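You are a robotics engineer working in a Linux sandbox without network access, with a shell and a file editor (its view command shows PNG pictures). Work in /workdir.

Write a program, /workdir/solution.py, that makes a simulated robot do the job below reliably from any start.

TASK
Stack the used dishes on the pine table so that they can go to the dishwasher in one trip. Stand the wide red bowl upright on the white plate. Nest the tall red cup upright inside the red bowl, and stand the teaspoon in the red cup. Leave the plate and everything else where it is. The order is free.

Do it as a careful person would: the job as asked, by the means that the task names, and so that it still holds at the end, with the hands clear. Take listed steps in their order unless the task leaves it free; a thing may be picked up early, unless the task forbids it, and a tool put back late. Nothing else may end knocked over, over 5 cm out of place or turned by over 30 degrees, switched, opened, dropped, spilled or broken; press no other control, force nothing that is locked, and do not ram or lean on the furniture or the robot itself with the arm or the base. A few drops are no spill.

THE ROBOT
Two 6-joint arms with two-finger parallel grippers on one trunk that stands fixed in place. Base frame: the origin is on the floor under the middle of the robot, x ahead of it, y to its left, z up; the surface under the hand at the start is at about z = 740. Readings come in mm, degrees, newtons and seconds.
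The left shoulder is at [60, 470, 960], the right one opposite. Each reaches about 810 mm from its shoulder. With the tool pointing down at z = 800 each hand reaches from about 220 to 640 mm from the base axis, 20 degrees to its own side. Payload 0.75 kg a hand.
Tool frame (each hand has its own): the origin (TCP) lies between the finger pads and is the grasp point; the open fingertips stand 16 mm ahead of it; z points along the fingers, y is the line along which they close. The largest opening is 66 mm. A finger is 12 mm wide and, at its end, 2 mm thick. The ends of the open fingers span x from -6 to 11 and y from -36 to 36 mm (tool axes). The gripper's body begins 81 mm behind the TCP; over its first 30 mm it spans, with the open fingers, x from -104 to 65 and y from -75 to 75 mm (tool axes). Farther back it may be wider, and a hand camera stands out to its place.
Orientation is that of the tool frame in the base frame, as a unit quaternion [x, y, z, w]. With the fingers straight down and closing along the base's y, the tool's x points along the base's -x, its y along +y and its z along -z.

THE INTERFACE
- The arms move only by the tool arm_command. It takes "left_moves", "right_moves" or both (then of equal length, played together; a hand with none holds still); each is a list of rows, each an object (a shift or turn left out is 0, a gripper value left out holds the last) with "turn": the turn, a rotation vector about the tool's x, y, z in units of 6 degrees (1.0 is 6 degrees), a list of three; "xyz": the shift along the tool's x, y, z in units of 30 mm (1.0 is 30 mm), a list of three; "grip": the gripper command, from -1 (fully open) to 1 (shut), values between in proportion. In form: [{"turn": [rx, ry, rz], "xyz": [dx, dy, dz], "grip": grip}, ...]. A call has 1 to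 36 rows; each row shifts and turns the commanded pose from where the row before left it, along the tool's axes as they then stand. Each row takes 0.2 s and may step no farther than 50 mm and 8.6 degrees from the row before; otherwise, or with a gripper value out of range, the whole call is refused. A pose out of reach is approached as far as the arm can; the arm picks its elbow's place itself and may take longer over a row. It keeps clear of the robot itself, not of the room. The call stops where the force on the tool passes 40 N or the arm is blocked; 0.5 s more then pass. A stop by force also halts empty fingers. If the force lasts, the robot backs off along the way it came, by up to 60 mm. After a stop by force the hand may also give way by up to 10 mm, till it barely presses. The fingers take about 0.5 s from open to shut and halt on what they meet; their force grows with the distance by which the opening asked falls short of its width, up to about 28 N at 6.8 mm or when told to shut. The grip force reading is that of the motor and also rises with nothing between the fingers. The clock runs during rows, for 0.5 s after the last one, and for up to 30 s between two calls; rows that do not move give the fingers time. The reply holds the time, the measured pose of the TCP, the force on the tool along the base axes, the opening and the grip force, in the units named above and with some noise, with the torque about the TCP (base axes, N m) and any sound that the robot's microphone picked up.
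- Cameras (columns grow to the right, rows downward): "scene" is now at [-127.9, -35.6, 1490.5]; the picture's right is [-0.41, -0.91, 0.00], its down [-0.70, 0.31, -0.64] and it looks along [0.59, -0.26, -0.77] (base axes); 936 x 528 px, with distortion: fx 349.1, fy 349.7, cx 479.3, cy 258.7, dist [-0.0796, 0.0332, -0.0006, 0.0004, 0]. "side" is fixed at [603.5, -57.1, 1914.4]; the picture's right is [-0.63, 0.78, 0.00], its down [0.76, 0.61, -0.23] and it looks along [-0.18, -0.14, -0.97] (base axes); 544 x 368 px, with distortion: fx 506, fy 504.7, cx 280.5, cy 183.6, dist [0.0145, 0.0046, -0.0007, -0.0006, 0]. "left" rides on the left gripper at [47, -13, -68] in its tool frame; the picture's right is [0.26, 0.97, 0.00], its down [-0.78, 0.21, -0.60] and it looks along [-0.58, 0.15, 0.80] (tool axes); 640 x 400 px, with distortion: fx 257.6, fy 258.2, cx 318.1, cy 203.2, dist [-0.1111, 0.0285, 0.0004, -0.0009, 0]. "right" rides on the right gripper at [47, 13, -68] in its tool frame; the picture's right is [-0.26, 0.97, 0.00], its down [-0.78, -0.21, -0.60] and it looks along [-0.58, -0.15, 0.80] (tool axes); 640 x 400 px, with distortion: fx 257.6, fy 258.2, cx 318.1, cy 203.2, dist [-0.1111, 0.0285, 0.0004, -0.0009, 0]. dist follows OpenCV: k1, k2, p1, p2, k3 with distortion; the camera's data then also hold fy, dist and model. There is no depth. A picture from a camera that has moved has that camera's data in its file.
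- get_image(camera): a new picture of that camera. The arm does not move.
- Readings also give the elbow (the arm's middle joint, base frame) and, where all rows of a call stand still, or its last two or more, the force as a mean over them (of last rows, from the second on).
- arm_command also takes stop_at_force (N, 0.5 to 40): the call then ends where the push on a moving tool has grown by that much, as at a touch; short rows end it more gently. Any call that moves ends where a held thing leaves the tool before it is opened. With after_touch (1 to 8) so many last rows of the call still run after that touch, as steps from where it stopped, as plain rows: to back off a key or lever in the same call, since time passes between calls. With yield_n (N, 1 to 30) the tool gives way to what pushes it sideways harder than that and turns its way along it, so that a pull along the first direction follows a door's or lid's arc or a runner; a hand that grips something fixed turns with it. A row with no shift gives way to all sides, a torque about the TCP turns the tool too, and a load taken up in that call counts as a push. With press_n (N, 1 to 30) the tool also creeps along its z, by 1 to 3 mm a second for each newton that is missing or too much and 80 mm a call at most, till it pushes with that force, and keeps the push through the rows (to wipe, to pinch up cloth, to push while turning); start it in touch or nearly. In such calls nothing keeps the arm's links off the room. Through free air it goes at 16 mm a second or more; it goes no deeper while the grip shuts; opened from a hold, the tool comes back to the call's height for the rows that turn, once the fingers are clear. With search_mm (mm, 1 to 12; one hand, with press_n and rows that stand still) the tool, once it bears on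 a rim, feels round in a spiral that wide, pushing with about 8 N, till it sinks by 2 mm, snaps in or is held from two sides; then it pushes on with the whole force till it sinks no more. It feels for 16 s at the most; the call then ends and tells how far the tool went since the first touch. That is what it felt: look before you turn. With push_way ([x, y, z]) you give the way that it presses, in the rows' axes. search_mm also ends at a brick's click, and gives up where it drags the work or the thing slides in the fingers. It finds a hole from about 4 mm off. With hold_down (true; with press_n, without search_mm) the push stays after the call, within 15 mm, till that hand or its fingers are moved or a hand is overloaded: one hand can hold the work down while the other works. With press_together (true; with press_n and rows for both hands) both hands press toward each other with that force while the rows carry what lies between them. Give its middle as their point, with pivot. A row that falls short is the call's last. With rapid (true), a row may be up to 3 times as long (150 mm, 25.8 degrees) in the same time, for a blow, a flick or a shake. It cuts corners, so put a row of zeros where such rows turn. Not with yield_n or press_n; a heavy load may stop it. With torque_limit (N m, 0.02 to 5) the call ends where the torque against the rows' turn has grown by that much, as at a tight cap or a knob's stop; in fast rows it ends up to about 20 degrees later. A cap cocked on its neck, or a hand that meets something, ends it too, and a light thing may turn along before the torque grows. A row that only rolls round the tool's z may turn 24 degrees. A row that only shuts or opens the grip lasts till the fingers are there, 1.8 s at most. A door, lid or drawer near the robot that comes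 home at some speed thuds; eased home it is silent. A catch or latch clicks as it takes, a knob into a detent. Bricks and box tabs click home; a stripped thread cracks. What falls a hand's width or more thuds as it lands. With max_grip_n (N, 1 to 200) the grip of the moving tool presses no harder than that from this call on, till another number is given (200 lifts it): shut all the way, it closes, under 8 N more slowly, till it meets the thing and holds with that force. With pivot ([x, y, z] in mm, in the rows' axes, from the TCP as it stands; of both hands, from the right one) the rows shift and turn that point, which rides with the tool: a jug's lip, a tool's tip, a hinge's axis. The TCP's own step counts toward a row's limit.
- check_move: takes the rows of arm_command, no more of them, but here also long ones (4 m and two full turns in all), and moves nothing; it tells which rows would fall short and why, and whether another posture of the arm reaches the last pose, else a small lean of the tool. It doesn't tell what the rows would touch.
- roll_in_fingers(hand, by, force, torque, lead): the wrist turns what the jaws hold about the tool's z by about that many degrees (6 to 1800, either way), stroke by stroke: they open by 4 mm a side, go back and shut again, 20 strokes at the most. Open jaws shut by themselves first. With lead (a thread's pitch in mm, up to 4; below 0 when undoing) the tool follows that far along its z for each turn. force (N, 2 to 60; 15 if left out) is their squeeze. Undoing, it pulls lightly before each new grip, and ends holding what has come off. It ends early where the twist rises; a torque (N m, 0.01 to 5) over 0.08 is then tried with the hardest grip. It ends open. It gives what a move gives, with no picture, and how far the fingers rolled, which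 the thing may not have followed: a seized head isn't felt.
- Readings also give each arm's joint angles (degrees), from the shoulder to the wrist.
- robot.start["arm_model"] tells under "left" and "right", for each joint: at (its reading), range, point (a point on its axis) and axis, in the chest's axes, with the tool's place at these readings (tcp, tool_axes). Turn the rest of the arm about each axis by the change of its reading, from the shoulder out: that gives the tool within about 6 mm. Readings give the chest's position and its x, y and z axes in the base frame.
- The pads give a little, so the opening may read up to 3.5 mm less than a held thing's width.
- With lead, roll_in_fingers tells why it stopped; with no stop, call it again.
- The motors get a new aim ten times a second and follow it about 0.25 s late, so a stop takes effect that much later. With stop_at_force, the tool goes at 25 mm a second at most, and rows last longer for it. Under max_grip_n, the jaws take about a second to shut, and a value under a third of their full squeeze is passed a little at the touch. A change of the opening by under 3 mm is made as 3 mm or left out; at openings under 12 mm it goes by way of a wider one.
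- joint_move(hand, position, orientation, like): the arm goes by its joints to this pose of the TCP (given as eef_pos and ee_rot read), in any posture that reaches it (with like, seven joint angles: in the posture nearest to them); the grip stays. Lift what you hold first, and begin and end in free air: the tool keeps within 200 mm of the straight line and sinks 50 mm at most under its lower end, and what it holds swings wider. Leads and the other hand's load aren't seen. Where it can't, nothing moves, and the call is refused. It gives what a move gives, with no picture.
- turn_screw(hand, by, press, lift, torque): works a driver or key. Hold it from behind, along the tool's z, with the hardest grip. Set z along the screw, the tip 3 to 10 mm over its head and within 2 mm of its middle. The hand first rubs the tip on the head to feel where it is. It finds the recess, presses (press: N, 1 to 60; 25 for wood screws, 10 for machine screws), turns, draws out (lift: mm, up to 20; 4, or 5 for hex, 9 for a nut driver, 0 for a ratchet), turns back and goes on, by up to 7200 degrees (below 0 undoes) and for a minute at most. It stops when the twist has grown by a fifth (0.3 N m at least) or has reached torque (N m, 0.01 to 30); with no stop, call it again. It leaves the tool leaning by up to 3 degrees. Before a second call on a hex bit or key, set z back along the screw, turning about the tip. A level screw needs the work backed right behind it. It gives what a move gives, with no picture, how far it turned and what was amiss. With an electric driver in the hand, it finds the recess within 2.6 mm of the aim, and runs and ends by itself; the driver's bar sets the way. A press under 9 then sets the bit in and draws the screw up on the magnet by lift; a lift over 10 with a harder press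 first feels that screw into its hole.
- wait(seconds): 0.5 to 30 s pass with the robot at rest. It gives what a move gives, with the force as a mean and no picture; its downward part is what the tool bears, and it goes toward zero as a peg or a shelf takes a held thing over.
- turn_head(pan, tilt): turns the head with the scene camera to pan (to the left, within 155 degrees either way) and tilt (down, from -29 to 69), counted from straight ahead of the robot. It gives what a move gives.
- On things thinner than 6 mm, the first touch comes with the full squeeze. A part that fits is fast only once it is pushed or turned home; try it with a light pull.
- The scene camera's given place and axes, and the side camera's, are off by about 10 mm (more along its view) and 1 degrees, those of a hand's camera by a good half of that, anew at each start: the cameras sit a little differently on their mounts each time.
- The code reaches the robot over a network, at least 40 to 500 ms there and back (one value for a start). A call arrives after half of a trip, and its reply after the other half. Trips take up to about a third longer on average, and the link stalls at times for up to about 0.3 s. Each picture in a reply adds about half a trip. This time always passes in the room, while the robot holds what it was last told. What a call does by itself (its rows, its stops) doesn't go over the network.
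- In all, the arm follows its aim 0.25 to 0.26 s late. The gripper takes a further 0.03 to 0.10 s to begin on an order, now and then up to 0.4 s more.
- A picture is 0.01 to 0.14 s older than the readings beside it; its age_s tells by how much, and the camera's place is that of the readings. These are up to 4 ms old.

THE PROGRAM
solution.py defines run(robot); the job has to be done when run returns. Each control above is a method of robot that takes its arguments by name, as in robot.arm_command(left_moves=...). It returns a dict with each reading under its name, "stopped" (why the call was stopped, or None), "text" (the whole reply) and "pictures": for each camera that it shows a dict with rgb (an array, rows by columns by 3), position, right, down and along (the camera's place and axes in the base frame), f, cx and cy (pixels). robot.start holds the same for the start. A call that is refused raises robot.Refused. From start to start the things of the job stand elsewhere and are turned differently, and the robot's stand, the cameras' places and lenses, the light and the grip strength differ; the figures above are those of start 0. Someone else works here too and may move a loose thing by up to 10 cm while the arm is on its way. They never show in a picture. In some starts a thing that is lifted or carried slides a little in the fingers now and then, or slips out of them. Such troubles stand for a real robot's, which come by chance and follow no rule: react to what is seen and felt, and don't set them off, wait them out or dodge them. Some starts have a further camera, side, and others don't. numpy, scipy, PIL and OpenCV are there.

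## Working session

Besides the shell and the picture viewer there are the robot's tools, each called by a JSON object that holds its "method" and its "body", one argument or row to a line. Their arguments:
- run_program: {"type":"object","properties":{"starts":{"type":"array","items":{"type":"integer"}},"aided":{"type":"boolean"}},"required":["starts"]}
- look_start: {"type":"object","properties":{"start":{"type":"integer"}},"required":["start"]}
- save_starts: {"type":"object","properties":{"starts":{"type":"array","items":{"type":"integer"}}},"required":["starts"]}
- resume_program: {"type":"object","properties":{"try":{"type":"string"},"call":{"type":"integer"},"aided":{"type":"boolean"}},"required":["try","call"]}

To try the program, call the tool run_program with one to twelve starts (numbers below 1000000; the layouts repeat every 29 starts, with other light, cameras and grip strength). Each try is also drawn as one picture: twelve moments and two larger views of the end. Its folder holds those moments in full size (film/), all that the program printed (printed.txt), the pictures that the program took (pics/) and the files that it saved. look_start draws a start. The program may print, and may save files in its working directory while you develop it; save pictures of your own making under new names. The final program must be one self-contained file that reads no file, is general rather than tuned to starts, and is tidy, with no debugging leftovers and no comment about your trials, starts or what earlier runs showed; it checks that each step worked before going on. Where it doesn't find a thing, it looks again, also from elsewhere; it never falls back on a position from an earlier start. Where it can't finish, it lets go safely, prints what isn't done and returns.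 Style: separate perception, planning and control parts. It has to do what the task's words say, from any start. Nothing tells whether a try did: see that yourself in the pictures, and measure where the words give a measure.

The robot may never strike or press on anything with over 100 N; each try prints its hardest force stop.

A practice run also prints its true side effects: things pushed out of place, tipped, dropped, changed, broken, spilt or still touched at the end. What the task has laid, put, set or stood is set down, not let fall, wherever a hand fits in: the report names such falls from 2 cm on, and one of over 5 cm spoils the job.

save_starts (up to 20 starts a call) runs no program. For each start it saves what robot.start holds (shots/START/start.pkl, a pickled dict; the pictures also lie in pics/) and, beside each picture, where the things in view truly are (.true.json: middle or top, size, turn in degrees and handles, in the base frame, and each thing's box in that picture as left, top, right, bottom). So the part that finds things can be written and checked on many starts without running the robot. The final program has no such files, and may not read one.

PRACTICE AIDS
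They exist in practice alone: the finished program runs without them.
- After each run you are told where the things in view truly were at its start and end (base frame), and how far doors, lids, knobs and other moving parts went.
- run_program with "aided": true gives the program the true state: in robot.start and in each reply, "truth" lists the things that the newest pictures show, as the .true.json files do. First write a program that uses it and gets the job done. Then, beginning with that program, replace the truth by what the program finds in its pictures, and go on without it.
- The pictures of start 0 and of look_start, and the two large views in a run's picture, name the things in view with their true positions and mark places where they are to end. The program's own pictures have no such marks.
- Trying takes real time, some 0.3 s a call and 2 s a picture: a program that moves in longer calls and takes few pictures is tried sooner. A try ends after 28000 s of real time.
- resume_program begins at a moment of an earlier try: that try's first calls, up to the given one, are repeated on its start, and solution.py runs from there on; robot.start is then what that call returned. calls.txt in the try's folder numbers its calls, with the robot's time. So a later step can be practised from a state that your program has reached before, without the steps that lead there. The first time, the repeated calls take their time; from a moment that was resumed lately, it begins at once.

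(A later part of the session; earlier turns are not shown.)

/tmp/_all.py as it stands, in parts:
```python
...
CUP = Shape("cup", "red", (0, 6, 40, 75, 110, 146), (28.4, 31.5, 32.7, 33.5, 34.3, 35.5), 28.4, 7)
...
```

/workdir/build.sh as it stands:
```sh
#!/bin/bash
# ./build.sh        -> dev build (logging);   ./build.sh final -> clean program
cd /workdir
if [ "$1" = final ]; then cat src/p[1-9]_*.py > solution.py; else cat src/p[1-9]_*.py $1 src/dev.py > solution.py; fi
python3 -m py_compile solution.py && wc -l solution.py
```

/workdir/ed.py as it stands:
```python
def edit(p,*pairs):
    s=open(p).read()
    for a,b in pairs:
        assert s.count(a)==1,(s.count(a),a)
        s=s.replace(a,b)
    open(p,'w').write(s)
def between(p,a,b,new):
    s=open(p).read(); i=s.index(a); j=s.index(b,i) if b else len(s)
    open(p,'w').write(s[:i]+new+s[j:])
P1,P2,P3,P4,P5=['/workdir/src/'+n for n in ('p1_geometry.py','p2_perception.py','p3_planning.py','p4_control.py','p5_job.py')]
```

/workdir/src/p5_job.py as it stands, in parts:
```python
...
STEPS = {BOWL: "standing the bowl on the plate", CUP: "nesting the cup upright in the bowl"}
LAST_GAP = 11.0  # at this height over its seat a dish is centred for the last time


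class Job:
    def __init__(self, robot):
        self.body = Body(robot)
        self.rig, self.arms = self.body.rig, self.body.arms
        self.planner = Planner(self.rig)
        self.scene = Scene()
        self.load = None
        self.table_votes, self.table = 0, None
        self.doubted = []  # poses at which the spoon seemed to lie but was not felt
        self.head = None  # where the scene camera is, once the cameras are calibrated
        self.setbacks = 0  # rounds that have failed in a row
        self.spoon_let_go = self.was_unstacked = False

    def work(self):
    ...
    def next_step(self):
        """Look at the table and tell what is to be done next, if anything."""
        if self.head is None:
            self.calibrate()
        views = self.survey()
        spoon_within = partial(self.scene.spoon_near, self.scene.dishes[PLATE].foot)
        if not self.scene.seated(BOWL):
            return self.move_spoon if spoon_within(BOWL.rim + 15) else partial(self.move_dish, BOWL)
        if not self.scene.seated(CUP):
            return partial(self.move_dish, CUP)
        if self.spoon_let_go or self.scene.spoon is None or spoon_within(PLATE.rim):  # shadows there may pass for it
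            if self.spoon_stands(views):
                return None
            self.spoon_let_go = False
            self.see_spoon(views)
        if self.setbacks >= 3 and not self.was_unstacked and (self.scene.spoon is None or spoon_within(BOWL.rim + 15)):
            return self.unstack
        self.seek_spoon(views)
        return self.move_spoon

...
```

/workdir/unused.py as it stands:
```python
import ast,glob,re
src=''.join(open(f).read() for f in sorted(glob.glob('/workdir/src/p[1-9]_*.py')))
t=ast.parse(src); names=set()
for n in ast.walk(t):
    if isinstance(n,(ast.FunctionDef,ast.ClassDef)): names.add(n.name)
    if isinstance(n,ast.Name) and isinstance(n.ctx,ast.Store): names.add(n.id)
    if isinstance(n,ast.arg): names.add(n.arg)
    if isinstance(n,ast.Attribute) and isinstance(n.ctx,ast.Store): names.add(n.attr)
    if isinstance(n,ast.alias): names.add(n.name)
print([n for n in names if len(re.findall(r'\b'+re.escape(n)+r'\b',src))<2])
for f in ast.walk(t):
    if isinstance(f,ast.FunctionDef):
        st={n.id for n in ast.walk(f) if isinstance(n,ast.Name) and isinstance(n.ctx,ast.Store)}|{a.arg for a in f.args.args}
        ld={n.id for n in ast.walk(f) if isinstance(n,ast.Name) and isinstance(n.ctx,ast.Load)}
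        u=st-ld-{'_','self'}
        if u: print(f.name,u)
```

```bash
cd /workdir && python3 - <<'E'
from ed import *
edit(P5,
("""LAST_GAP = 11.0  # at this height over its seat a dish is centred for the last time
""","""LAST_GAP = 11.0  # at this height over its seat a dish is centred for the last time
PLUMB = 4.5  # a nested cup that leans by more is set down anew before the spoon goes in
"""),
("""        self.setbacks = 0  # rounds that have failed in a row
""","""        self.setbacks = 0  # rounds that have failed in a row
        self.straightenings = 0
"""),
("""            return partial(self.move_dish, CUP)
        if self.spoon_let_go or""","""            return partial(self.move_dish, CUP)
        if self.scene.dishes[CUP].tilt > PLUMB and self.straightenings < 2 and not self.spoon_let_go:
            self.straightenings += 1
            return partial(self.move_dish, CUP)
        if self.spoon_let_go or"""))
E
cat > src/x7.py <<'E'

ROUNDS = 14
PLUMB = -1.0
E
./build.sh src/x7.py; cat src/dev.py | head -120
```

```text
2342 solution.py


# ---------------- development wrapper (not part of the final program) ----------------
import pickle, sys, traceback, time as _time
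_run = run
def run(robot):
    np.set_printoptions(suppress=True, precision=1, linewidth=220)
    out = open('out.txt', 'w'); G = globals(); LOG = []; state = {}
    real_print = print
    def log(*a): real_print(f"[{state['body'].readings['t']:6.1f}]" if 'body' in state else '', *a, file=out, flush=True)
    G['log'] = log
    G['print'] = lambda *a: (real_print(*a), log('PRINT', *a))
    def wrap(owner, name, after=None, before=None):
        f = getattr(owner, name) if not isinstance(owner, dict) else owner[name]
        def g(*a, **k):
            if before: before(*a, **k)
            r = f(*a, **k)
            if after: after(r, *a, **k)
            return r
        if isinstance(owner, dict): owner[name] = g
        else: setattr(owner, name, g)
    wrap(Body, '__init__', after=lambda r, s, *a: state.update(body=s))
    def look(self, camera):
        r = self.robot.get_image(camera=camera); picture = r['pictures'][camera]
        view = View(camera, picture, self.arms[camera].joints if camera in SIDES else None); self.place(view)
        view.n = len(LOG); state['truth'] = r.get('truth')
        pic = {k: v for k, v in picture.items() if k != 'rgb'}
        LOG.append(dict(cam=camera, pic=pic, png=cv2.imencode('.png', np.asarray(picture['rgb'])[:, :, ::-1])[1], q={s: a.joints for s, a in self.arms.items()}, w={s: a.opening for s, a in self.arms.items()},
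                        truth=r.get('truth'), state=self.rig.state.copy(), info=self.rig.information.copy(), t=self.readings['t']))
        return view
    Body.look = look
    def fitted(r, rig, views, dishes, *a, **k):
        tr = {t['name'].split()[-1]: t for t in state.get('truth') or []}
        txt = ''
        for d, c in zip(*r):
            txt += f" | {d.shape.name} {d.foot} t{d.tilt:.1f} {c[0]:.0f}/{c[1]:.0f}"
            if d.shape.name in tr: t = tr[d.shape.name]; txt += f" err{d.pose[:3, 3] + d.pose[:3, 2] * d.shape.height / 2 - t['centre']} T{t.get('tilt')}"
        log('   fit', [(v.camera[0] + str(v.n)) for v in views], 'L' if rig.state is not state.get('old') else '-', txt); state['old'] = rig.state
        for v in views: LOG[v.n].update(pose=v.pose, dishes=[(d.shape.name, d.pose) for d in r[0]], guess=[(d.shape.name, d.pose, d.doubt) for d in dishes])
    wrap(Rig, 'fit', after=fitted)
    def moved(r, arm, way, pace):
        aim = arm.body.rig.hand_pose(arm.side, arm.command - arm.trim); m = inverse(aim) @ arm.pose
        log(f"      {arm.side[0]} pace{pace:.0f} at", arm.pose[:3, 3], 'off', arm.pose[:3, 3] - aim[:3, 3], f"{np.linalg.norm(rotvec_of(m)):.1f}deg", 'F', arm.reading('contact_force'), 'w', arm.opening)
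    wrap(Arm, 'follow', after=moved)
    wrap(Arm, 'grip', after=lambda r, arm, w, **k: log(f"   {arm.side} grip {w} ->", arm.opening, arm.reading('grip_force'), arm.pose[:3, 3], 'F', arm.reading('contact_force')))
    def spoon_txt(pose):
        t = [t for t in state.get('truth') or [] if t['name'] == 'teaspoon']
        c = carry(pose, np.array([[70, 0, 7.]]))[0]
        return f"{c} yaw {np.degrees(np.arctan2(pose[1, 0], pose[0, 0])):.0f} z {carry(pose, spoon_points())[:, 2].min():.0f}" + (f" err{c - t[0]['centre']} T{t[0]['yaw'], t[0]['tilt'], t[0]['foot_top_z']}" if t else '')
    def mark(views, pose):
        for v in views: LOG[v.n].update(spoon=pose, pose=v.pose)
    def found(r, views, *a):
        if r[0] is not None and sys._getframe(2).f_code.co_name not in ('find_spoon', 'confirm_spoon', '<genexpr>', '<listcomp>'): log('   spoon', [(v.camera[0] + str(v.n)) for v in views], f'{r[1]:.2f}', spoon_txt(r[0])); mark(views, r[0])
    wrap(G, 'find_spoon', after=found); wrap(G, 'confirm_spoon', after=found)
    def heldf(r, views, tool, grip, *a):
        log('   held', [(v.camera[0] + str(v.n)) for v in views], f'{r[1]:.2f}', spoon_txt(tool @ inverse(r[0])), 'change', rotvec_of(grip @ inverse(r[0])), 'hold', carry(r[0], PINCH[None])[0]); mark(views, tool @ inverse(r[0]))
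        for v in views: LOG[v.n].update(tool=tool, grip=grip)
    wrap(G, 'find_held_spoon', after=heldf)
    wrap(G, 'floor_cover', after=lambda r, v, cup: log('   within', [v.camera[0] + str(v.n)], r and round(r, 2), f'off axis {angle_between(v.eye - cup.foot - 146 * Z, Z):.0f}'))
    wrap(Arm, 'touch_down', after=lambda r, arm: log('   touch', arm.pose[:3, 3], arm.reading('contact_force'), 'tips', carry(arm.pose, finger_points(arm.opening))[:, 2].min().round(1)))
    wrap(Trouble, '__init__', before=lambda s, *a: log('TROUBLE', *a))
    for name in [n for n in vars(Job) if callable(vars(Job)[n]) and not n.startswith('_') and n not in ('look', 'travel', 'see_dishes', 'check_hold', 'take_hold', 'holds', 'part_hands', 'seen_grip')]:
        wrap(Job, name, before=lambda s, *a, name=name, **k: log(name, *[getattr(x, 'name', x) for x in a if isinstance(x, (str, Shape, int, float))]))
    if 'dev_hooks' in G: G['dev_hooks'](wrap, log, LOG, state)
    t0 = _time.time()
    try: _run(robot)
    except Exception: log(traceback.format_exc()); real_print('CRASH', traceback.format_exc()[-900:])
    finally:
        log('real time', round(_time.time() - t0), 'pictures', len(LOG))
        pickle.dump(dict(log=LOG, model=robot.start['arm_model'], chest=robot.start['chest position']), open('log.pkl', 'wb'))
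```

{"method": "run_program", "body": {
  "starts": [4000,4001,4002,4003,4007,4008,4010,4011]
}}

```text
start 4000: the program ran to its end; ended at 380 s after 270 calls; force stops 0; side effects: none; picture: runs/065_start4000/film.png
truly, at the start (base frame, mm): red bowl middle [593.0, -115.0, 785.0], turned -1.0 degrees; side plate middle [309.0, -184.0, 750.0], turned -90.0 degrees; red cup middle [442.0, -392.0, 813.0], turned 66.0 degrees; teaspoon middle [353.0, 57.0, 747.0], turned 59.0 degrees
truly, at the end (base frame, mm): red bowl middle [302.0, -194.0, 791.0], turned 44.0 degrees; side plate middle [309.0, -184.0, 750.0], turned -90.0 degrees; red cup middle [301.0, -194.0, 840.0], turned 78.0 degrees; teaspoon middle [287.0, -201.0, 839.0], turned 12.0 degrees
Trying again: the bowl has moved
Done: the bowl is on the plate, the cup in the bowl and the spoon in the cup.

start 4001: the program ran to its end; ended at 310 s after 259 calls; force stops 0; side effects: none; picture: runs/065_start4001/film.png
truly, at the start (base frame, mm): red bowl middle [617.0, 172.0, 785.0], turned -137.0 degrees; side plate middle [312.0, 38.0, 750.0], turned 88.0 degrees; red cup middle [541.0, -93.0, 813.0], turned -37.0 degrees; teaspoon middle [272.0, 359.0, 747.0], turned -88.0 degrees
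truly, at the end (base frame, mm): red bowl middle [306.0, 43.0, 791.0], turned 179.0 degrees; side plate middle [312.0, 38.0, 750.0], turned 88.0 degrees; red cup middle [306.0, 41.0, 839.0], turned -18.0 degrees; teaspoon middle [316.0, 50.0, 839.0], turned -140.0 degrees
Trying again: the spoon has moved
Done: the bowl is on the plate, the cup in the bowl and the spoon in the cup.

start 4002: the program ran to its end; ended at 329 s after 239 calls; force stops 0; side effects: none; picture: runs/065_start4002/film.png
truly, at the start (base frame, mm): red bowl middle [544.0, -100.0, 785.0], turned -105.0 degrees; side plate middle [333.0, -312.0, 750.0], turned -75.0 degrees; red cup middle [590.0, -322.0, 813.0], turned -136.0 degrees; teaspoon middle [269.0, -46.0, 747.0], turned -169.0 degrees
truly, at the end (base frame, mm): red bowl middle [321.0, -311.0, 791.0], turned -59.0 degrees; side plate middle [333.0, -312.0, 750.0], turned -75.0 degrees; red cup middle [320.0, -312.0, 840.0], turned -133.0 degrees; teaspoon middle [305.0, -321.0, 838.0], turned 5.0 degrees
Done: the bowl is on the plate, the cup in the bowl and the spoon in the cup.

start 4003: the program ran to its end; ended at 459 s after 323 calls; force stops 0; side effects: none; picture: runs/065_start4003/film.png
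truly, at the start (base frame, mm): red bowl middle [632.0, 217.0, 785.0], turned -43.0 degrees; side plate middle [328.0, 75.0, 750.0], turned 107.0 degrees; red cup middle [478.0, -157.0, 813.0], turned -155.0 degrees; teaspoon middle [297.0, 295.0, 747.0], turned 36.0 degrees
truly, at the end (base frame, mm): red bowl middle [326.0, 87.0, 791.0], turned -83.0 degrees; side plate middle [328.0, 75.0, 750.0], turned 107.0 degrees; red cup middle [327.0, 87.0, 840.0], turned -148.0 degrees; teaspoon middle [326.0, 96.0, 840.0], turned -37.0 degrees
Done: the bowl is on the plate, the cup in the bowl and the spoon in the cup.

start 4007: the program ran to its end; ended at 346 s after 241 calls; force stops 0; side effects: none; picture: runs/065_start4007/film.png
truly, at the start (base frame, mm): red bowl middle [531.0, -80.0, 785.0], turned 25.0 degrees; side plate middle [317.0, -145.0, 750.0], turned -86.0 degrees; red cup middle [481.0, -330.0, 813.0], turned -36.0 degrees; teaspoon middle [484.0, 187.0, 747.0], turned 12.0 degrees
truly, at the end (base frame, mm): red bowl middle [315.0, -156.0, 791.0], turned 37.0 degrees; side plate middle [317.0, -145.0, 750.0], turned -86.0 degrees; red cup middle [316.0, -155.0, 840.0], turned -38.0 degrees; teaspoon middle [318.0, -169.0, 839.0], turned 82.0 degrees
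Done: the bowl is on the plate, the cup in the bowl and the spoon in the cup.

start 4008: the program ran to its end; ended at 301 s after 254 calls; force stops 0; side effects: none; picture: runs/065_start4008/film.png
truly, at the start (base frame, mm): red bowl middle [540.0, 51.0, 785.0], turned -143.0 degrees; side plate middle [288.0, -202.0, 750.0], turned 105.0 degrees; red cup middle [485.0, -192.0, 813.0], turned -59.0 degrees; teaspoon middle [276.0, 181.0, 747.0], turned -159.0 degrees
truly, at the end (base frame, mm): red bowl middle [280.0, -213.0, 791.0], turned -147.0 degrees; side plate middle [288.0, -202.0, 750.0], turned 105.0 degrees; red cup middle [279.0, -213.0, 840.0], turned -68.0 degrees; teaspoon middle [279.0, -229.0, 839.0], turned 84.0 degrees
Done: the bowl is on the plate, the cup in the bowl and the spoon in the cup.

start 4010: the program ran to its end; ended at 375 s after 261 calls; force stops 0; side effects: none; picture: runs/065_start4010/film.png
truly, at the start (base frame, mm): red bowl middle [613.0, 156.0, 785.0], turned -160.0 degrees; side plate middle [361.0, -16.0, 750.0], turned -95.0 degrees; red cup middle [592.0, -277.0, 813.0], turned 63.0 degrees; teaspoon middle [349.0, 278.0, 747.0], turned 18.0 degrees
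truly, at the end (base frame, mm): red bowl middle [354.0, -27.0, 791.0], turned -172.0 degrees; side plate middle [361.0, -16.0, 750.0], turned -95.0 degrees; red cup middle [355.0, -26.0, 839.0], turned 63.0 degrees; teaspoon middle [367.0, -14.0, 839.0], turned -157.0 degrees
Done: the bowl is on the plate, the cup in the bowl and the spoon in the cup.

start 4011: the program ran to its end; ended at 288 s after 253 calls; force stops 0; side effects: none; picture: runs/065_start4011/film.png
truly, at the start (base frame, mm): red bowl middle [572.0, -128.0, 785.0], turned 157.0 degrees; side plate middle [323.0, -171.0, 750.0], turned -37.0 degrees; red cup middle [341.0, -381.0, 813.0], turned -107.0 degrees; teaspoon middle [310.0, 73.0, 747.0], turned -143.0 degrees
truly, at the end (base frame, mm): red bowl middle [317.0, -178.0, 791.0], turned -146.0 degrees; side plate middle [323.0, -171.0, 750.0], turned -37.0 degrees; red cup middle [317.0, -178.0, 840.0], turned -98.0 degrees; teaspoon middle [314.0, -178.0, 840.0], turned -19.0 degrees
Done: the bowl is on the plate, the cup in the bowl and the spoon in the cup.
```

```bash
cd /workdir && for d in runs/065*; do echo "== $d"; grep -A6 -E "survey" $d/out.txt | grep -E "fit" | grep -oE "cup \[[^]]*\] t[0-9.]+" | tr '\n' ';' ; echo; grep -E "TROUBLE|move_aside" $d/out.txt; done
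```

```text
== runs/065_start4000
cup [ 442.  -390.1  740.1] t0.0;cup [ 442.3 -390.3  740.1] t0.0;cup [ 439.9 -390.5  740.1] t0.0;cup [ 306.8 -181.2  766.2] t0.6;cup [ 302.7 -185.9  766.2] t0.3;cup [ 299.1 -192.9  765.9] t0.3;cup [ 299.4 -192.3  765.7] t0.7;
[  40.7] TROUBLE the bowl has moved
== runs/065_start4001
cup [547.3 -94.4 739.6] t0.1;cup [546.9 -92.8 739.8] t0.0;cup [312.3  35.9 767.4] t1.7;cup [309.8  40.5 766.8] t4.4;cup [308.   45.  767.2] t0.9;cup [307.6  44.8 767.2] t1.1;cup [307.6  45.9 767. ] t2.4;
[ 201.4] TROUBLE the spoon has moved
== runs/065_start4002
cup [ 582.8 -321.1  740.1] t0.0;cup [ 581.1 -323.2  739.9] t0.1;cup [ 325.4 -309.1  765.5] t0.2;cup [ 319.8 -310.2  765.7] t0.2;cup [ 313.1 -310.9  765.5] t0.7;cup [ 313.  -311.   765.5] t0.7;
== runs/065_start4003
cup [ 483.4 -157.4  739.9] t0.0;cup [ 482.5 -156.8  739.9] t0.1;cup [495.    2.2 739.9] t0.0;cup [329.2  76.6 767.1] t0.7;cup [327.2  82.9 766.6] t1.0;cup [326.3  85.9 766.8] t1.2;cup [326.4  86.  766.8] t1.2;
[  93.7] move_aside cup
== runs/065_start4007
cup [ 486.7 -328.3  740.2] t0.0;cup [ 484.7 -328.8  740.1] t0.0;cup [ 318.3 -143.8  767. ] t0.6;cup [ 318.1 -149.9  766.9] t1.0;cup [ 316.6 -153.6  767. ] t1.2;cup [ 316.8 -153.7  766.8] t1.7;
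== runs/065_start4008
cup [ 488.  -189.6  740.2] t0.0;cup [ 489.  -189.2  739.8] t0.0;cup [ 292.7 -202.8  765.1] t1.1;cup [ 286.9 -208.5  765.1] t0.6;cup [ 284.1 -211.7  765.3] t0.7;cup [ 284.5 -212.1  764.9] t0.7;
== runs/065_start4010
cup [ 595.6 -271.5  740.1] t0.0;cup [ 594.4 -272.3  740. ] t0.0;cup [362.8 -12.8 767.2] t0.9;cup [359.5 -16.5 767.3] t0.7;cup [352.3 -21.5 767.4] t1.9;cup [352.4 -21.3 767.2] t1.9;
== runs/065_start4011
cup [ 342.7 -377.4  740.2] t0.1;cup [ 342.  -377.2  740.2] t0.1;cup [ 323.8 -166.4  766.5] t0.6;cup [ 323.4 -170.6  765.7] t1.3;cup [ 317.3 -174.5  766.4] t0.5;cup [ 317.5 -174.4  765.9] t0.6;
```

```bash
cd /workdir && ./build.sh final && awk 'length>120' solution.py; python3 unused.py; cp -r src src_bak_066; cp solution.py final_066.py; diff final_064.py final_066.py
```

```text
2269 solution.py
['run', 'numpy']
1752a1753
> PLUMB = 4.5  # a nested cup that leans by more is set down anew before the spoon goes in
1765a1767
>         self.straightenings = 0
1793a1796,1798
>             return partial(self.move_dish, CUP)
>         if self.scene.dishes[CUP].tilt > PLUMB and self.straightenings < 2 and not self.spoon_let_go:
>             self.straightenings += 1
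```

{"method": "run_program", "body": {
  "starts": [5000,5001,5002,5003,5004,5005,5006,5007,5008,5009,5010,5011]
}}

```text
start 5000: the program ran to its end; ended at 211 s after 172 calls; force stops 0; side effects: none; picture: runs/066_start5000/film.png
truly, at the start (base frame, mm): red bowl middle [650.0, -112.0, 785.0], turned 95.0 degrees; side plate middle [324.0, -283.0, 750.0], turned -180.0 degrees; red cup middle [570.0, -362.0, 813.0], turned -178.0 degrees; teaspoon middle [484.0, 59.0, 747.0], turned 106.0 degrees
truly, at the end (base frame, mm): red bowl middle [326.0, -281.0, 791.0], turned 140.0 degrees; side plate middle [324.0, -283.0, 750.0], turned -180.0 degrees; red cup middle [325.0, -281.0, 840.0], turned -179.0 degrees; teaspoon middle [313.0, -283.0, 837.0], turned -13.0 degrees
Done: the bowl is on the plate, the cup in the bowl and the spoon in the cup.

start 5001: the program ran to its end; ended at 1527 s after 667 calls; force stops 0; side effects: none; picture: runs/066_start5001/film.png
truly, at the start (base frame, mm): red bowl middle [663.0, -194.0, 785.0], turned -97.0 degrees; side plate middle [473.0, 6.0, 750.0], turned 85.0 degrees; red cup middle [354.0, -186.0, 813.0], turned -115.0 degrees; teaspoon middle [588.0, 218.0, 747.0], turned -54.0 degrees
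truly, at the end (base frame, mm): red bowl middle [471.0, 14.0, 791.0], turned -121.0 degrees; side plate middle [473.0, 6.0, 750.0], turned 85.0 degrees; red cup middle [470.0, 14.0, 839.0], turned -128.0 degrees; teaspoon middle [538.0, 266.0, 741.0], turned -32.0 degrees
Trying again: the left arm stopped: stopped in row 6 (left hand): the held thing left the tool; the commanded pose is now the measured one
Trying again: no hand can take the spoon
Trying again: no hand can take the spoon
Trying again: no hand can take the spoon
Trying again: no hand can take the spoon
Trying again: no hand can take the spoon
Trying again: no hand can take the spoon
Trying again: no hand can take the spoon
Trying again: no hand can take the spoon
Trying again: the spoon does not lie as it seemed to
Trying again: no hand can take the spoon
Trying again: no hand can take the spoon
Trying again: no hand can take the spoon
Trying again: the spoon is not in sight
Trying again: no hand can take the spoon
Not done: standing the spoon in the cup.

start 5002: the program ran to its end; ended at 297 s after 215 calls; force stops 0; side effects: none; picture: runs/066_start5002/film.png
truly, at the start (base frame, mm): red bowl middle [651.0, 154.0, 785.0], turned 88.0 degrees; side plate middle [321.0, 52.0, 750.0], turned 170.0 degrees; red cup middle [577.0, -198.0, 813.0], turned 86.0 degrees; teaspoon middle [391.0, 343.0, 747.0], turned -81.0 degrees
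truly, at the end (base frame, mm): red bowl middle [322.0, 52.0, 791.0], turned 69.0 degrees; side plate middle [321.0, 52.0, 750.0], turned 170.0 degrees; red cup middle [322.0, 52.0, 839.0], turned 93.0 degrees; teaspoon middle [313.0, 47.0, 838.0], turned 75.0 degrees
Trying again: the left arm stopped: stopped in row 5 (left hand): the held thing left the tool; the commanded pose is now the measured one
Done: the bowl is on the plate, the cup in the bowl and the spoon in the cup.

start 5003: the program ran to its end; ended at 309 s after 215 calls; force stops 0; side effects: none; picture: runs/066_start5003/film.png
truly, at the start (base frame, mm): red bowl middle [620.0, -105.0, 785.0], turned 158.0 degrees; side plate middle [335.0, -316.0, 750.0], turned -176.0 degrees; red cup middle [652.0, -294.0, 813.0], turned 133.0 degrees; teaspoon middle [477.0, 43.0, 747.0], turned 148.0 degrees
truly, at the end (base frame, mm): red bowl middle [335.0, -317.0, 791.0], turned -144.0 degrees; side plate middle [335.0, -316.0, 750.0], turned -176.0 degrees; red cup middle [334.0, -317.0, 840.0], turned 174.0 degrees; teaspoon middle [339.0, -310.0, 838.0], turned -105.0 degrees
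Done: the bowl is on the plate, the cup in the bowl and the spoon in the cup.

start 5004: the program ran to its end; ended at 306 s after 234 calls; force stops 0; side effects: none; picture: runs/066_start5004/film.png
truly, at the start (base frame, mm): red bowl middle [566.0, 231.0, 785.0], turned -179.0 degrees; side plate middle [390.0, 18.0, 750.0], turned -92.0 degrees; red cup middle [587.0, -166.0, 813.0], turned 78.0 degrees; teaspoon middle [424.0, 257.0, 747.0], turned -79.0 degrees
truly, at the end (base frame, mm): red bowl middle [393.0, 20.0, 791.0], turned 170.0 degrees; side plate middle [390.0, 18.0, 750.0], turned -92.0 degrees; red cup middle [392.0, 19.0, 840.0], turned 130.0 degrees; teaspoon middle [391.0, 10.0, 838.0], turned 68.0 degrees
Done: the bowl is on the plate, the cup in the bowl and the spoon in the cup.

start 5005: the program ran to its end; ended at 274 s after 176 calls; force stops 0; side effects: none; picture: runs/066_start5005/film.png
truly, at the start (base frame, mm): red bowl middle [548.0, 65.0, 785.0], turned -91.0 degrees; side plate middle [324.0, -196.0, 750.0], turned -99.0 degrees; red cup middle [611.0, -190.0, 813.0], turned 166.0 degrees; teaspoon middle [312.0, 53.0, 747.0], turned -135.0 degrees
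truly, at the end (base frame, mm): red bowl middle [325.0, -198.0, 791.0], turned -89.0 degrees; side plate middle [324.0, -196.0, 750.0], turned -99.0 degrees; red cup middle [325.0, -198.0, 840.0], turned 167.0 degrees; teaspoon middle [318.0, -211.0, 839.0], turned 24.0 degrees
Done: the bowl is on the plate, the cup in the bowl and the spoon in the cup.

start 5006: the program ran to its end; ended at 240 s after 183 calls; force stops 0; side effects: none; picture: runs/066_start5006/film.png
truly, at the start (base frame, mm): red bowl middle [580.0, -147.0, 785.0], turned 132.0 degrees; side plate middle [321.0, -305.0, 750.0], turned 94.0 degrees; red cup middle [501.0, -423.0, 813.0], turned -155.0 degrees; teaspoon middle [363.0, 46.0, 747.0], turned 42.0 degrees
truly, at the end (base frame, mm): red bowl middle [322.0, -306.0, 791.0], turned 82.0 degrees; side plate middle [321.0, -305.0, 750.0], turned 94.0 degrees; red cup middle [321.0, -306.0, 840.0], turned -150.0 degrees; teaspoon middle [321.0, -297.0, 838.0], turned -63.0 degrees
Trying again: the bowl has moved
Done: the bowl is on the plate, the cup in the bowl and the spoon in the cup.

start 5007: the program ran to its end; ended at 289 s after 189 calls; force stops 0; side effects: none; picture: runs/066_start5007/film.png
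truly, at the start (base frame, mm): red bowl middle [582.0, 22.0, 785.0], turned -4.0 degrees; side plate middle [326.0, -108.0, 750.0], turned -103.0 degrees; red cup middle [509.0, -256.0, 813.0], turned 84.0 degrees; teaspoon middle [305.0, 106.0, 747.0], turned 33.0 degrees
truly, at the end (base frame, mm): red bowl middle [330.0, -112.0, 791.0], turned -3.0 degrees; side plate middle [326.0, -108.0, 750.0], turned -103.0 degrees; red cup middle [330.0, -113.0, 840.0], turned 75.0 degrees; teaspoon middle [339.0, -120.0, 839.0], turned 151.0 degrees
Done: the bowl is on the plate, the cup in the bowl and the spoon in the cup.

start 5008: the program ran to its end; ended at 251 s after 185 calls; force stops 0; side effects: none; picture: runs/066_start5008/film.png
truly, at the start (base frame, mm): red bowl middle [571.0, 42.0, 785.0], turned -9.0 degrees; side plate middle [370.0, 48.0, 750.0], turned 180.0 degrees; red cup middle [497.0, -130.0, 813.0], turned -37.0 degrees; teaspoon middle [294.0, 286.0, 747.0], turned 110.0 degrees
truly, at the end (base frame, mm): red bowl middle [372.0, 46.0, 791.0], turned -13.0 degrees; side plate middle [370.0, 48.0, 750.0], turned 180.0 degrees; red cup middle [372.0, 45.0, 840.0], turned -38.0 degrees; teaspoon middle [382.0, 36.0, 839.0], turned 129.0 degrees
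Done: the bowl is on the plate, the cup in the bowl and the spoon in the cup.

start 5009: the program ran to its end; ended at 281 s after 193 calls; force stops 0; side effects: none; picture: runs/066_start5009/film.png
truly, at the start (base frame, mm): red bowl middle [511.0, 194.0, 785.0], turned 97.0 degrees; side plate middle [308.0, -82.0, 750.0], turned 92.0 degrees; red cup middle [530.0, -212.0, 813.0], turned -180.0 degrees; teaspoon middle [372.0, 199.0, 747.0], turned 109.0 degrees
truly, at the end (base frame, mm): red bowl middle [312.0, -85.0, 791.0], turned 75.0 degrees; side plate middle [308.0, -82.0, 750.0], turned 92.0 degrees; red cup middle [312.0, -85.0, 839.0], turned 176.0 degrees; teaspoon middle [324.0, -92.0, 839.0], turned 167.0 degrees
Trying again: the bowl has moved
Done: the bowl is on the plate, the cup in the bowl and the spoon in the cup.

start 5010: the program ran to its end; ended at 252 s after 193 calls; force stops 0; side effects: none; picture: runs/066_start5010/film.png
truly, at the start (base frame, mm): red bowl middle [618.0, -104.0, 785.0], turned -46.0 degrees; side plate middle [333.0, -64.0, 750.0], turned -99.0 degrees; red cup middle [611.0, -294.0, 813.0], turned -34.0 degrees; teaspoon middle [337.0, 155.0, 747.0], turned 123.0 degrees
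truly, at the end (base frame, mm): red bowl middle [336.0, -61.0, 791.0], turned 27.0 degrees; side plate middle [333.0, -64.0, 750.0], turned -99.0 degrees; red cup middle [337.0, -61.0, 840.0], turned -28.0 degrees; teaspoon middle [345.0, -46.0, 838.0], turned -93.0 degrees
Trying again: the spoon has moved
Done: the bowl is on the plate, the cup in the bowl and the spoon in the cup.

start 5011: the program ran to its end; ended at 288 s after 181 calls; force stops 0; side effects: none; picture: runs/066_start5011/film.png
truly, at the start (base frame, mm): red bowl middle [682.0, 143.0, 785.0], turned 12.0 degrees; side plate middle [328.0, 15.0, 750.0], turned -80.0 degrees; red cup middle [526.0, -266.0, 813.0], turned 61.0 degrees; teaspoon middle [385.0, 245.0, 747.0], turned -103.0 degrees
truly, at the end (base frame, mm): red bowl middle [330.0, 14.0, 791.0], turned -25.0 degrees; side plate middle [328.0, 15.0, 750.0], turned -80.0 degrees; red cup middle [331.0, 13.0, 840.0], turned 62.0 degrees; teaspoon middle [339.0, 17.0, 838.0], turned -139.0 degrees
Trying again: the bowl has moved
Done: the bowl is on the plate, the cup in the bowl and the spoon in the cup.
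```

View /workdir/runs/066_start5001/film.png

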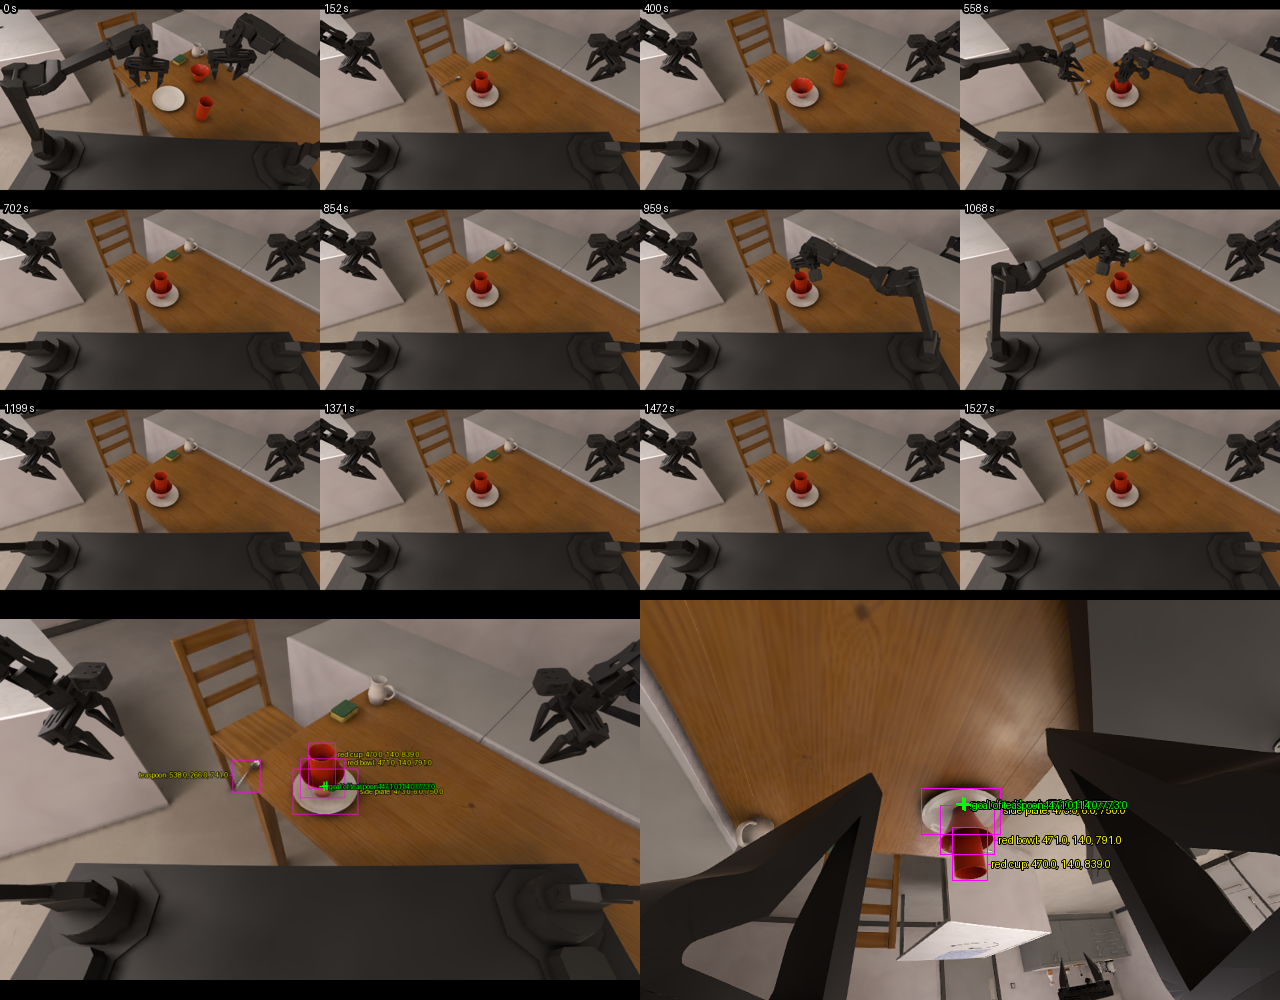

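```bash
cd /workdir && ls runs/066_start5001 && ls runs/066_start5001/film && ls runs/066_start5001/pics | wc -l && cut -c1-200 runs/066_start5001/calls.txt | sed -n 100,260p
```

```text
calls.txt
film
film.png
pics
printed.txt
solution.py
00_0s.png
01_152s.png
02_400s.png
03_558s.png
04_702s.png
05_854s.png
06_959s.png
07_1068s.png
08_1199s.png
09_1371s.png
10_1472s.png
11_1527s.png
570
100 126.5 s get_image
101 128.0 s arm_command
102 128.9 s arm_command
103 129.8 s arm_command
104 130.8 s arm_command
105 131.0 s get_image
106 131.3 s get_image
107 131.7 s get_image
108 133.1 s arm_command
109 134.1 s arm_command
110 135.0 s arm_command
111 136.1 s arm_command
112 137.3 s arm_command
113 138.2 s arm_command
114 140.3 s arm_command
115 141.5 s arm_command
116 142.4 s arm_command
117 148.5 s arm_command
118 149.7 s arm_command
119 152.1 s arm_command
120 152.3 s get_image
121 152.7 s get_image
122 153.1 s get_image
123 161.1 s arm_command
124 161.3 s get_image
125 162.7 s arm_command
126 164.3 s arm_command
127 165.2 s arm_command
128 166.1 s arm_command
129 166.3 s get_image
130 167.6 s arm_command
131 168.5 s arm_command
132 170.8 s arm_command
133 172.0 s arm_command
134 173.1 s arm_command
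135 174.8 s arm_command
136 177.8 s arm_command
137 185.9 s arm_command
138 186.8 s arm_command
139 188.3 s arm_command
140 189.5 s arm_command
141 190.4 s arm_command
142 192.7 s arm_command
143 193.8 s arm_command
144 194.9 s arm_command
145 196.1 s arm_command
146 197.1 s arm_command
147 198.2 s arm_command
148 199.1 s arm_command
149 200.6 s arm_command
150 206.0 s arm_command
151 206.9 s joint_move
152 208.1 s arm_command
153 208.3 s get_image
154 208.6 s get_image
155 209.0 s get_image
156 214.6 s arm_command
157 214.8 s get_image
158 215.2 s get_image
159 219.6 s arm_command
160 224.0 s arm_command
161 224.2 s get_image
162 224.6 s get_image
163 229.2 s arm_command
164 235.4 s arm_command
165 235.6 s get_image
166 239.7 s arm_command
167 250.1 s get_image
168 250.5 s get_image
169 250.8 s get_image
170 256.7 s arm_command
171 256.9 s get_image
172 257.3 s get_image
173 261.7 s arm_command
174 266.1 s arm_command
175 266.3 s get_image
176 266.7 s get_image
177 271.4 s arm_command
178 277.8 s arm_command
179 278.0 s get_image
180 282.3 s arm_command
181 289.2 s arm_command
182 289.5 s get_image
183 293.6 s arm_command
184 301.3 s arm_command
185 301.5 s get_image
186 305.2 s arm_command
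187 317.0 s get_image
188 317.3 s get_image
189 317.7 s get_image
190 323.3 s arm_command
191 323.5 s get_image
192 323.9 s get_image
193 328.3 s arm_command
194 332.7 s arm_command
195 332.9 s get_image
196 333.3 s get_image
197 338.0 s arm_command
198 348.2 s arm_command
199 352.4 s arm_command
200 352.6 s get_image
201 353.0 s get_image
202 354.4 s arm_command
203 355.3 s arm_command
204 356.2 s arm_command
205 357.1 s arm_command
206 359.4 s arm_command
207 360.3 s arm_command
208 360.5 s get_image
209 360.9 s get_image
210 362.3 s arm_command
211 363.6 s arm_command
212 364.8 s arm_command
213 365.7 s arm_command
214 366.6 s arm_command
215 366.9 s get_image
216 367.2 s get_image
217 367.6 s get_image
218 372.8 s arm_command
219 373.8 s arm_command
220 375.0 s arm_command
221 375.9 s arm_command
222 376.8 s arm_command
223 377.0 s get_image
224 377.4 s get_image
225 377.7 s get_image
226 379.4 s arm_command
227 380.4 s arm_command
228 382.7 s arm_command
229 382.9 s get_image
230 383.2 s get_image
231 383.6 s get_image
232 385.0 s arm_command
233 386.1 s arm_command
234 387.3 s arm_command
235 388.2 s arm_command
236 389.2 s arm_command
237 391.3 s arm_command
238 395.5 s arm_command
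239 396.4 s joint_move
240 397.5 s arm_command
241 400.1 s arm_command
242 400.3 s get_image
243 400.7 s get_image
244 401.0 s get_image
245 410.9 s arm_command
246 414.6 s arm_command
247 414.9 s get_image
248 415.2 s get_image
249 416.6 s arm_command
250 417.7 s arm_command
251 420.0 s arm_command
252 420.9 s arm_command
253 421.2 s get_image
254 421.5 s get_image
255 422.9 s arm_command
256 424.2 s arm_command
257 425.3 s arm_command
258 426.3 s arm_command
259 426.6 s get_image
260 426.9 s get_image
```

```bash
cd /workdir && ls runs/066_start5001/pics | grep png | tr '\n' ' ' | cut -c1-2500; cat mont.py; sed -n 1,680p src/p2_perception.py | sed -n '/^def lying_spoon/,$p' | head -230
```

```text
000_left.png 000_right.png 000_scene.png 000_side.png 005_scene.png 006_left.png 009_left.png 011_left.png 014_right.png 016_right.png 019_right.png 021_scene.png 022_left.png 023_right.png 027_scene.png 028_right.png 036_scene.png 037_right.png 043_scene.png 044_left.png 045_right.png 048_scene.png 049_left.png 050_right.png 060_scene.png 061_left.png 062_right.png 064_scene.png 065_left.png 066_right.png 079_scene.png 080_left.png 081_right.png 085_scene.png 086_right.png 092_scene.png 093_right.png 097_scene.png 098_left.png 099_right.png 101_scene.png 102_left.png 103_right.png 112_scene.png 113_left.png 114_right.png 119_scene.png 120_left.png 121_right.png 136_scene.png 137_left.png 138_right.png 141_left.png 146_left.png 174_scene.png 175_left.png 176_right.png 178_scene.png 179_left.png 182_scene.png 183_right.png 186_left.png 189_scene.png 190_left.png 191_right.png 193_scene.png 194_left.png 197_scene.png 198_right.png 201_left.png 205_right.png 209_left.png 211_scene.png 212_left.png 213_right.png 215_scene.png 216_left.png 219_scene.png 220_right.png 225_scene.png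 226_right.png 233_scene.png 234_right.png 240_scene.png 241_left.png 242_right.png 248_scene.png 249_left.png 250_right.png 254_scene.png 255_left.png 256_right.png 267_scene.png 268_left.png 269_right.png 272_scene.png 273_right.png 278_scene.png 279_right.png 284_scene.png 285_left.png 286_right.png 293_scene.png 294_left.png 295_right.png 299_scene.png 300_left.png 301_right.png 310_scene.png 311_left.png 312_right.png 313_scene.png 314_left.png 315_right.png 318_scene.png 319_right.png 324_scene.png 325_right.png 329_scene.png 330_left.png 331_right.png 333_scene.png 334_left.png 335_right.png 343_scene.png 344_left.png 345_right.png 347_scene.png 348_left.png 349_right.png 360_scene.png 361_left.png 362_right.png 365_scene.png 366_right.png 371_scene.png 372_right.png 377_scene.png 378_left.png 379_right.png 381_scene.png 382_left.png 383_right.png 391_scene.png 392_left.png 393_right.png 399_scene.png 400_left.png 401_right.png 409_scene.png 410_left.png 411_right.png 413_scene.png 414_left.png 417_scene.png 418_right.png 421_left.png 424_right.png 426_scene.png 427_left.png 428_right.png 430_scene.png 431_left.png 434_scene.png 435_right.png 438_left.png 441_right.png 444_left.png 448_right.png 450_scene.png 451_left.png 452_right.png 454_scene.png 455_left.png 458_scene.png 459_right.png 462_left.png 465_right.png 468_left.png 472_right.png 474_scene.png 475_left.png 476_right
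import sys,cv2,numpy as np
def mont(files,cols,scale,out,labels=None,crop=None):
    ims=[]
    for k,f in enumerate(files):
        im=cv2.imread(f) if isinstance(f,str) else f
        if crop: im=im[crop[1]:crop[3],crop[0]:crop[2]]
        im=cv2.resize(im,None,fx=scale,fy=scale,interpolation=cv2.INTER_AREA if scale<1 else cv2.INTER_CUBIC)
        if labels: cv2.putText(im,str(labels[k]),(4,16),0,0.55,(0,255,255),2)
        ims.append(im)
    h=max(i.shape[0] for i in ims); w=max(i.shape[1] for i in ims)
    rows=-(-len(ims)//cols)
    M=np.zeros((rows*h,cols*w,3),np.uint8)
    for k,i in enumerate(ims): M[k//cols*h:k//cols*h+i.shape[0],k%cols*w:k%cols*w+i.shape[1]]=i
    cv2.imwrite(out,M)
def lying_spoon(rows, plate=None):
    """Poses of a spoon at rest, from the place of its middle and its heading; it may lie on the plate."""
    rows = np.asarray(rows, float)
    pose = shift(rows * [1, 1, 0] + TABLE_Z * Z) @ turn(Z, rows[..., 2])
    if plate is not None:
        x, pitches = np.arange(0, SPOON_TIP[0] + 1, 5), span(16, 2)
        half, z = resample(SPOON[:, 1:], SPOON[:, 0], x).T
        along, underside = x - SPOON_MIDDLE[0], z - np.where(x > 100, 0.69 * half, 2)
        out = np.linalg.norm((carry(pose, along[:, None] * X) - plate.foot)[..., :2], axis=-1)
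        ground = np.interp(out, [PLATE.floor_radius, PLATE.rim, PLATE.rim + 1], [PLATE.floor_height, PLATE.height, 0])
        lifts = np.stack([(ground - underside + np.radians(pitch) * along).max(-1) for pitch in pitches], -1)
        lowest = np.argmin(lifts - np.radians(pitches) * (SPOON_BALANCE - SPOON_MIDDLE[0]), -1)
        pose = pose @ shift(np.take_along_axis(lifts, lowest[..., None], -1) * Z) @ turn(Y, pitches[lowest])
    return pose @ shift(-SPOON_MIDDLE)


def lying_likeness(view, poses, plate, margin):
    """The likeness of a spoon at rest; unlike the table's edge, it has wood or the plate on both sides.

    On the pale and even plate, steel stands out less, and less is needed.
    """
    flanks = np.array([carry(poses, SPOON * [1, sign, 0] + 12 * sign * Y) for sign in (-1, 1)])
    on_plate = np.linalg.norm((flanks - plate.foot)[..., :2], axis=-1) < PLATE.rim
    pixels = view.project(flanks)
    ground = np.where(on_plate, sample(view.maps["white"], pixels), sample(view.maps["wood"], pixels))
    weight = ramp(ground.mean(-1).min(0), 0.1, 0.35) * (1 + 0.8 * on_plate.all(0).mean(-1) ** 2)
    return weight * spoon_likeness(view, poses, margin)


def refine_spoon(views, pose, plate, reach):
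    """The best pose of a spoon that lies within reach (mm, degrees) of the given one, and its likeness."""
    def score(margin):
        def judge(rows):
            poses = lying_spoon(rows, plate)
            return sum(lying_likeness(view, poses, plate, margin) for view in views)
        return judge

    row = np.r_[carry(pose, SPOON_MIDDLE[None])[0, :2], np.degrees(np.arctan2(pose[1, 0], pose[0, 0]))]
    changes = grid(*[span(reach, 3)] * 3)
    row = row + changes[np.argmax(score(3.0)(row + changes) - 0.004 * np.linalg.norm(changes, axis=1))]
    for margin, step in ((2.0, 1.5), (0.7, 1.0)):
        row, value = climb(score(margin), row, [step] * 3, 2)
    return lying_spoon(row, plate), value


def turned_round(pose):
    return pose @ shift(2 * SPOON_MIDDLE) @ turn(Z, 180)


def confirm_spoon(views, pose, plate, reach):
    """As refine_spoon, but with no likeness if the spoon rather lies the other way round or farther along."""
    found, score = refine_spoon(views, pose, plate, reach)
    slid = found @ shift(np.outer(np.r_[-100:-15:4, 16:101:4], X))
    slid = slid[np.argmax(sum(lying_likeness(view, slid, plate, 2.0) for view in views))]
    rivals = refine_spoon(views, turned_round(pose), plate, reach)[1], 0.9 * refine_spoon(views, slid, plate, 3)[1]
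    return found, score if score > max(rivals) else 0.0


def odd_spots(view, table, plate):
    """Places that may be the spoon's bowl: grey spots on the table in reach, and dim ones on the plate."""
    cells = cv2.resize(FLOOR_PLAN, None, fx=2.5, fy=2.5) + 10 * Z
    in_reach = (cells[..., 0] > PLATFORM_FRONT) & (np.hypot(cells[..., 0], np.abs(cells[..., 1]) - 250) < 850)
    on_table = cv2.resize(cv2.dilate(table, np.ones((5, 5))), None, fx=2.5, fy=2.5) > 0
    on_plate = np.linalg.norm((cells - plate.foot)[..., :2], axis=-1) < PLATE.rim
    pixels = view.project(cells + 8 * Z * on_plate[..., None])
    tone, wood, white = (sample(view.maps[name], pixels) for name in ("tone", "wood", "white"))
    spots = []
    for layer, ground, region, count in ((tone[..., 2], wood, on_table & in_reach, 15), (-white, white, on_plate, 5)):
        spot = cv2.GaussianBlur(layer, (0, 0), 2) - cv2.GaussianBlur(layer, (0, 0), 6)
        spot *= (spot == cv2.dilate(spot, np.ones((9, 9)))) & (cv2.blur(ground, (25, 25)) > 0.3) & region
        spots += list(cells.reshape(-1, 3)[np.argsort(-spot, axis=None)[:count]])
    return np.array(spots)


def find_spoon(views, table, plate, doubted=()):
    """The pose of the lying spoon and its likeness, trying it in every direction from every odd spot.

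    Doubted poses count for less.
    """
    def trust(poses):
        points = carry(poses, spoon_points())
        near = [np.linalg.norm(points - carry(pose, spoon_points()), axis=-1).max(-1) < 30 for pose in doubted]
        return (points[..., 0].mean(-1) > PLATFORM_FRONT) * 0.7 ** sum(near)

    spots = np.concatenate([odd_spots(view, table, plate) for view in views]) * [1, 1, 0]
    poses = lying_spoon(spots[:, None] + np.c_[circle(-48, 0, 120)[:, :2], np.arange(0, 360, 3)], plate)
    scores = [trust(poses) * lying_likeness(view, poses, plate, 5.0) for view in views]
    guesses = {(k, np.argmax(score[k])) for score in (*scores, sum(scores)) for k in np.argsort(-score.max(1))[:3]}
    fits = sorted((refine_spoon(views, poses[guess], plate, 9) for guess in sorted(guesses)), key=lambda fit: -fit[1])
    fits += [refine_spoon(views, turned_round(pose), plate, 12) for pose, _ in fits[:3]]
    return max(((pose, trust(pose) * score) for pose, score in fits), key=lambda found: found[1])


def find_held_spoon(views, tool, grip):
    """How the tool holds the spoon, which may have swung and slid between the pads, and its likeness."""
    along = inverse(grip)[:3, 0]
    across = unit(np.cross(along, Y))

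    def held(rows):
        """From its turns in and out of the pads' plane, and its shifts along, across and out of it."""
        swing, slide = spin(rows[:, :2] @ [Y, across]), shift(rows[:, 2:] @ [along, across, Y])
        return shift(PINCH) @ swing @ slide @ shift(-PINCH) @ inverse(grip)

    def score(margin):
        return lambda rows: sum(spoon_likeness(view, tool @ held(rows), margin) for view in views) \
            - np.abs(rows) @ [0.008, 0.02, 0.012, 0.009, 0.02]

    trials = grid(span(24, 3), span(6, 3), span(15, 5), span(12, 3), [0])
    fits = [climb(score(1.5), row, [1, 1, 2, 1.5, 1], 2) for row in trials[np.argsort(-score(3.0)(trials))[:3]]]
    row, value = max(fits, key=lambda fit: fit[1])
    return inverse(held(row[None])[0]), value


def find_pinch(views, tool, grip, edgewise):
    """How the tool holds the spoon by its edges or its faces, which may have rolled there from the given grip."""
    along = carry(grip, PINCH[None])[0, 0]
    axis = unit(spoon_axis(along + 12) - spoon_axis(along - 12))
    normals = np.outer([1, -1], Y if edgewise else np.cross(axis, Y))
    rolls = sorted(np.degrees(np.arctan2(np.cross(grip[:3, 1], normals) @ axis, normals @ grip[:3, 1])), key=abs)
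    guesses = [twist_about(spoon_axis(along), np.r_[roll * axis, 0, 0, 0]) @ grip for roll in rolls]
    fits = [find_held_spoon(views, tool, guess) for guess in guesses]
    seen, score = fits[np.argmax([score - 0.001 * abs(roll) for (_, score), roll in zip(fits, rolls)])]
    return seen if score > SPOON_SEEN else guesses[0]


def floor_cover(view, cup):
    """How much of the cup's dark floor is covered; a spoon there mirrors the bright wall. None if hidden."""
    floor = grid(span(CUP.floor_radius, 2), span(CUP.floor_radius, 2), [CUP.floor_height])
    floor = floor[np.hypot(*floor[:, :2].T) < CUP.floor_radius - 5]
    eye = cup.local(view.eye)
    at_mouth = floor + (eye - floor) * (CUP.height - CUP.floor_height) / (eye[2] - CUP.floor_height)
    in_sight = np.hypot(*at_mouth[:, :2].T) < CUP.rim - 6
    if in_sight.mean() < 0.6:
        return None
    red = sample(view.image[..., 0], view.project(carry(cup.pose, floor[in_sight])))
    return np.mean(red > 1.6 * np.percentile(red, 25) + 8)
```

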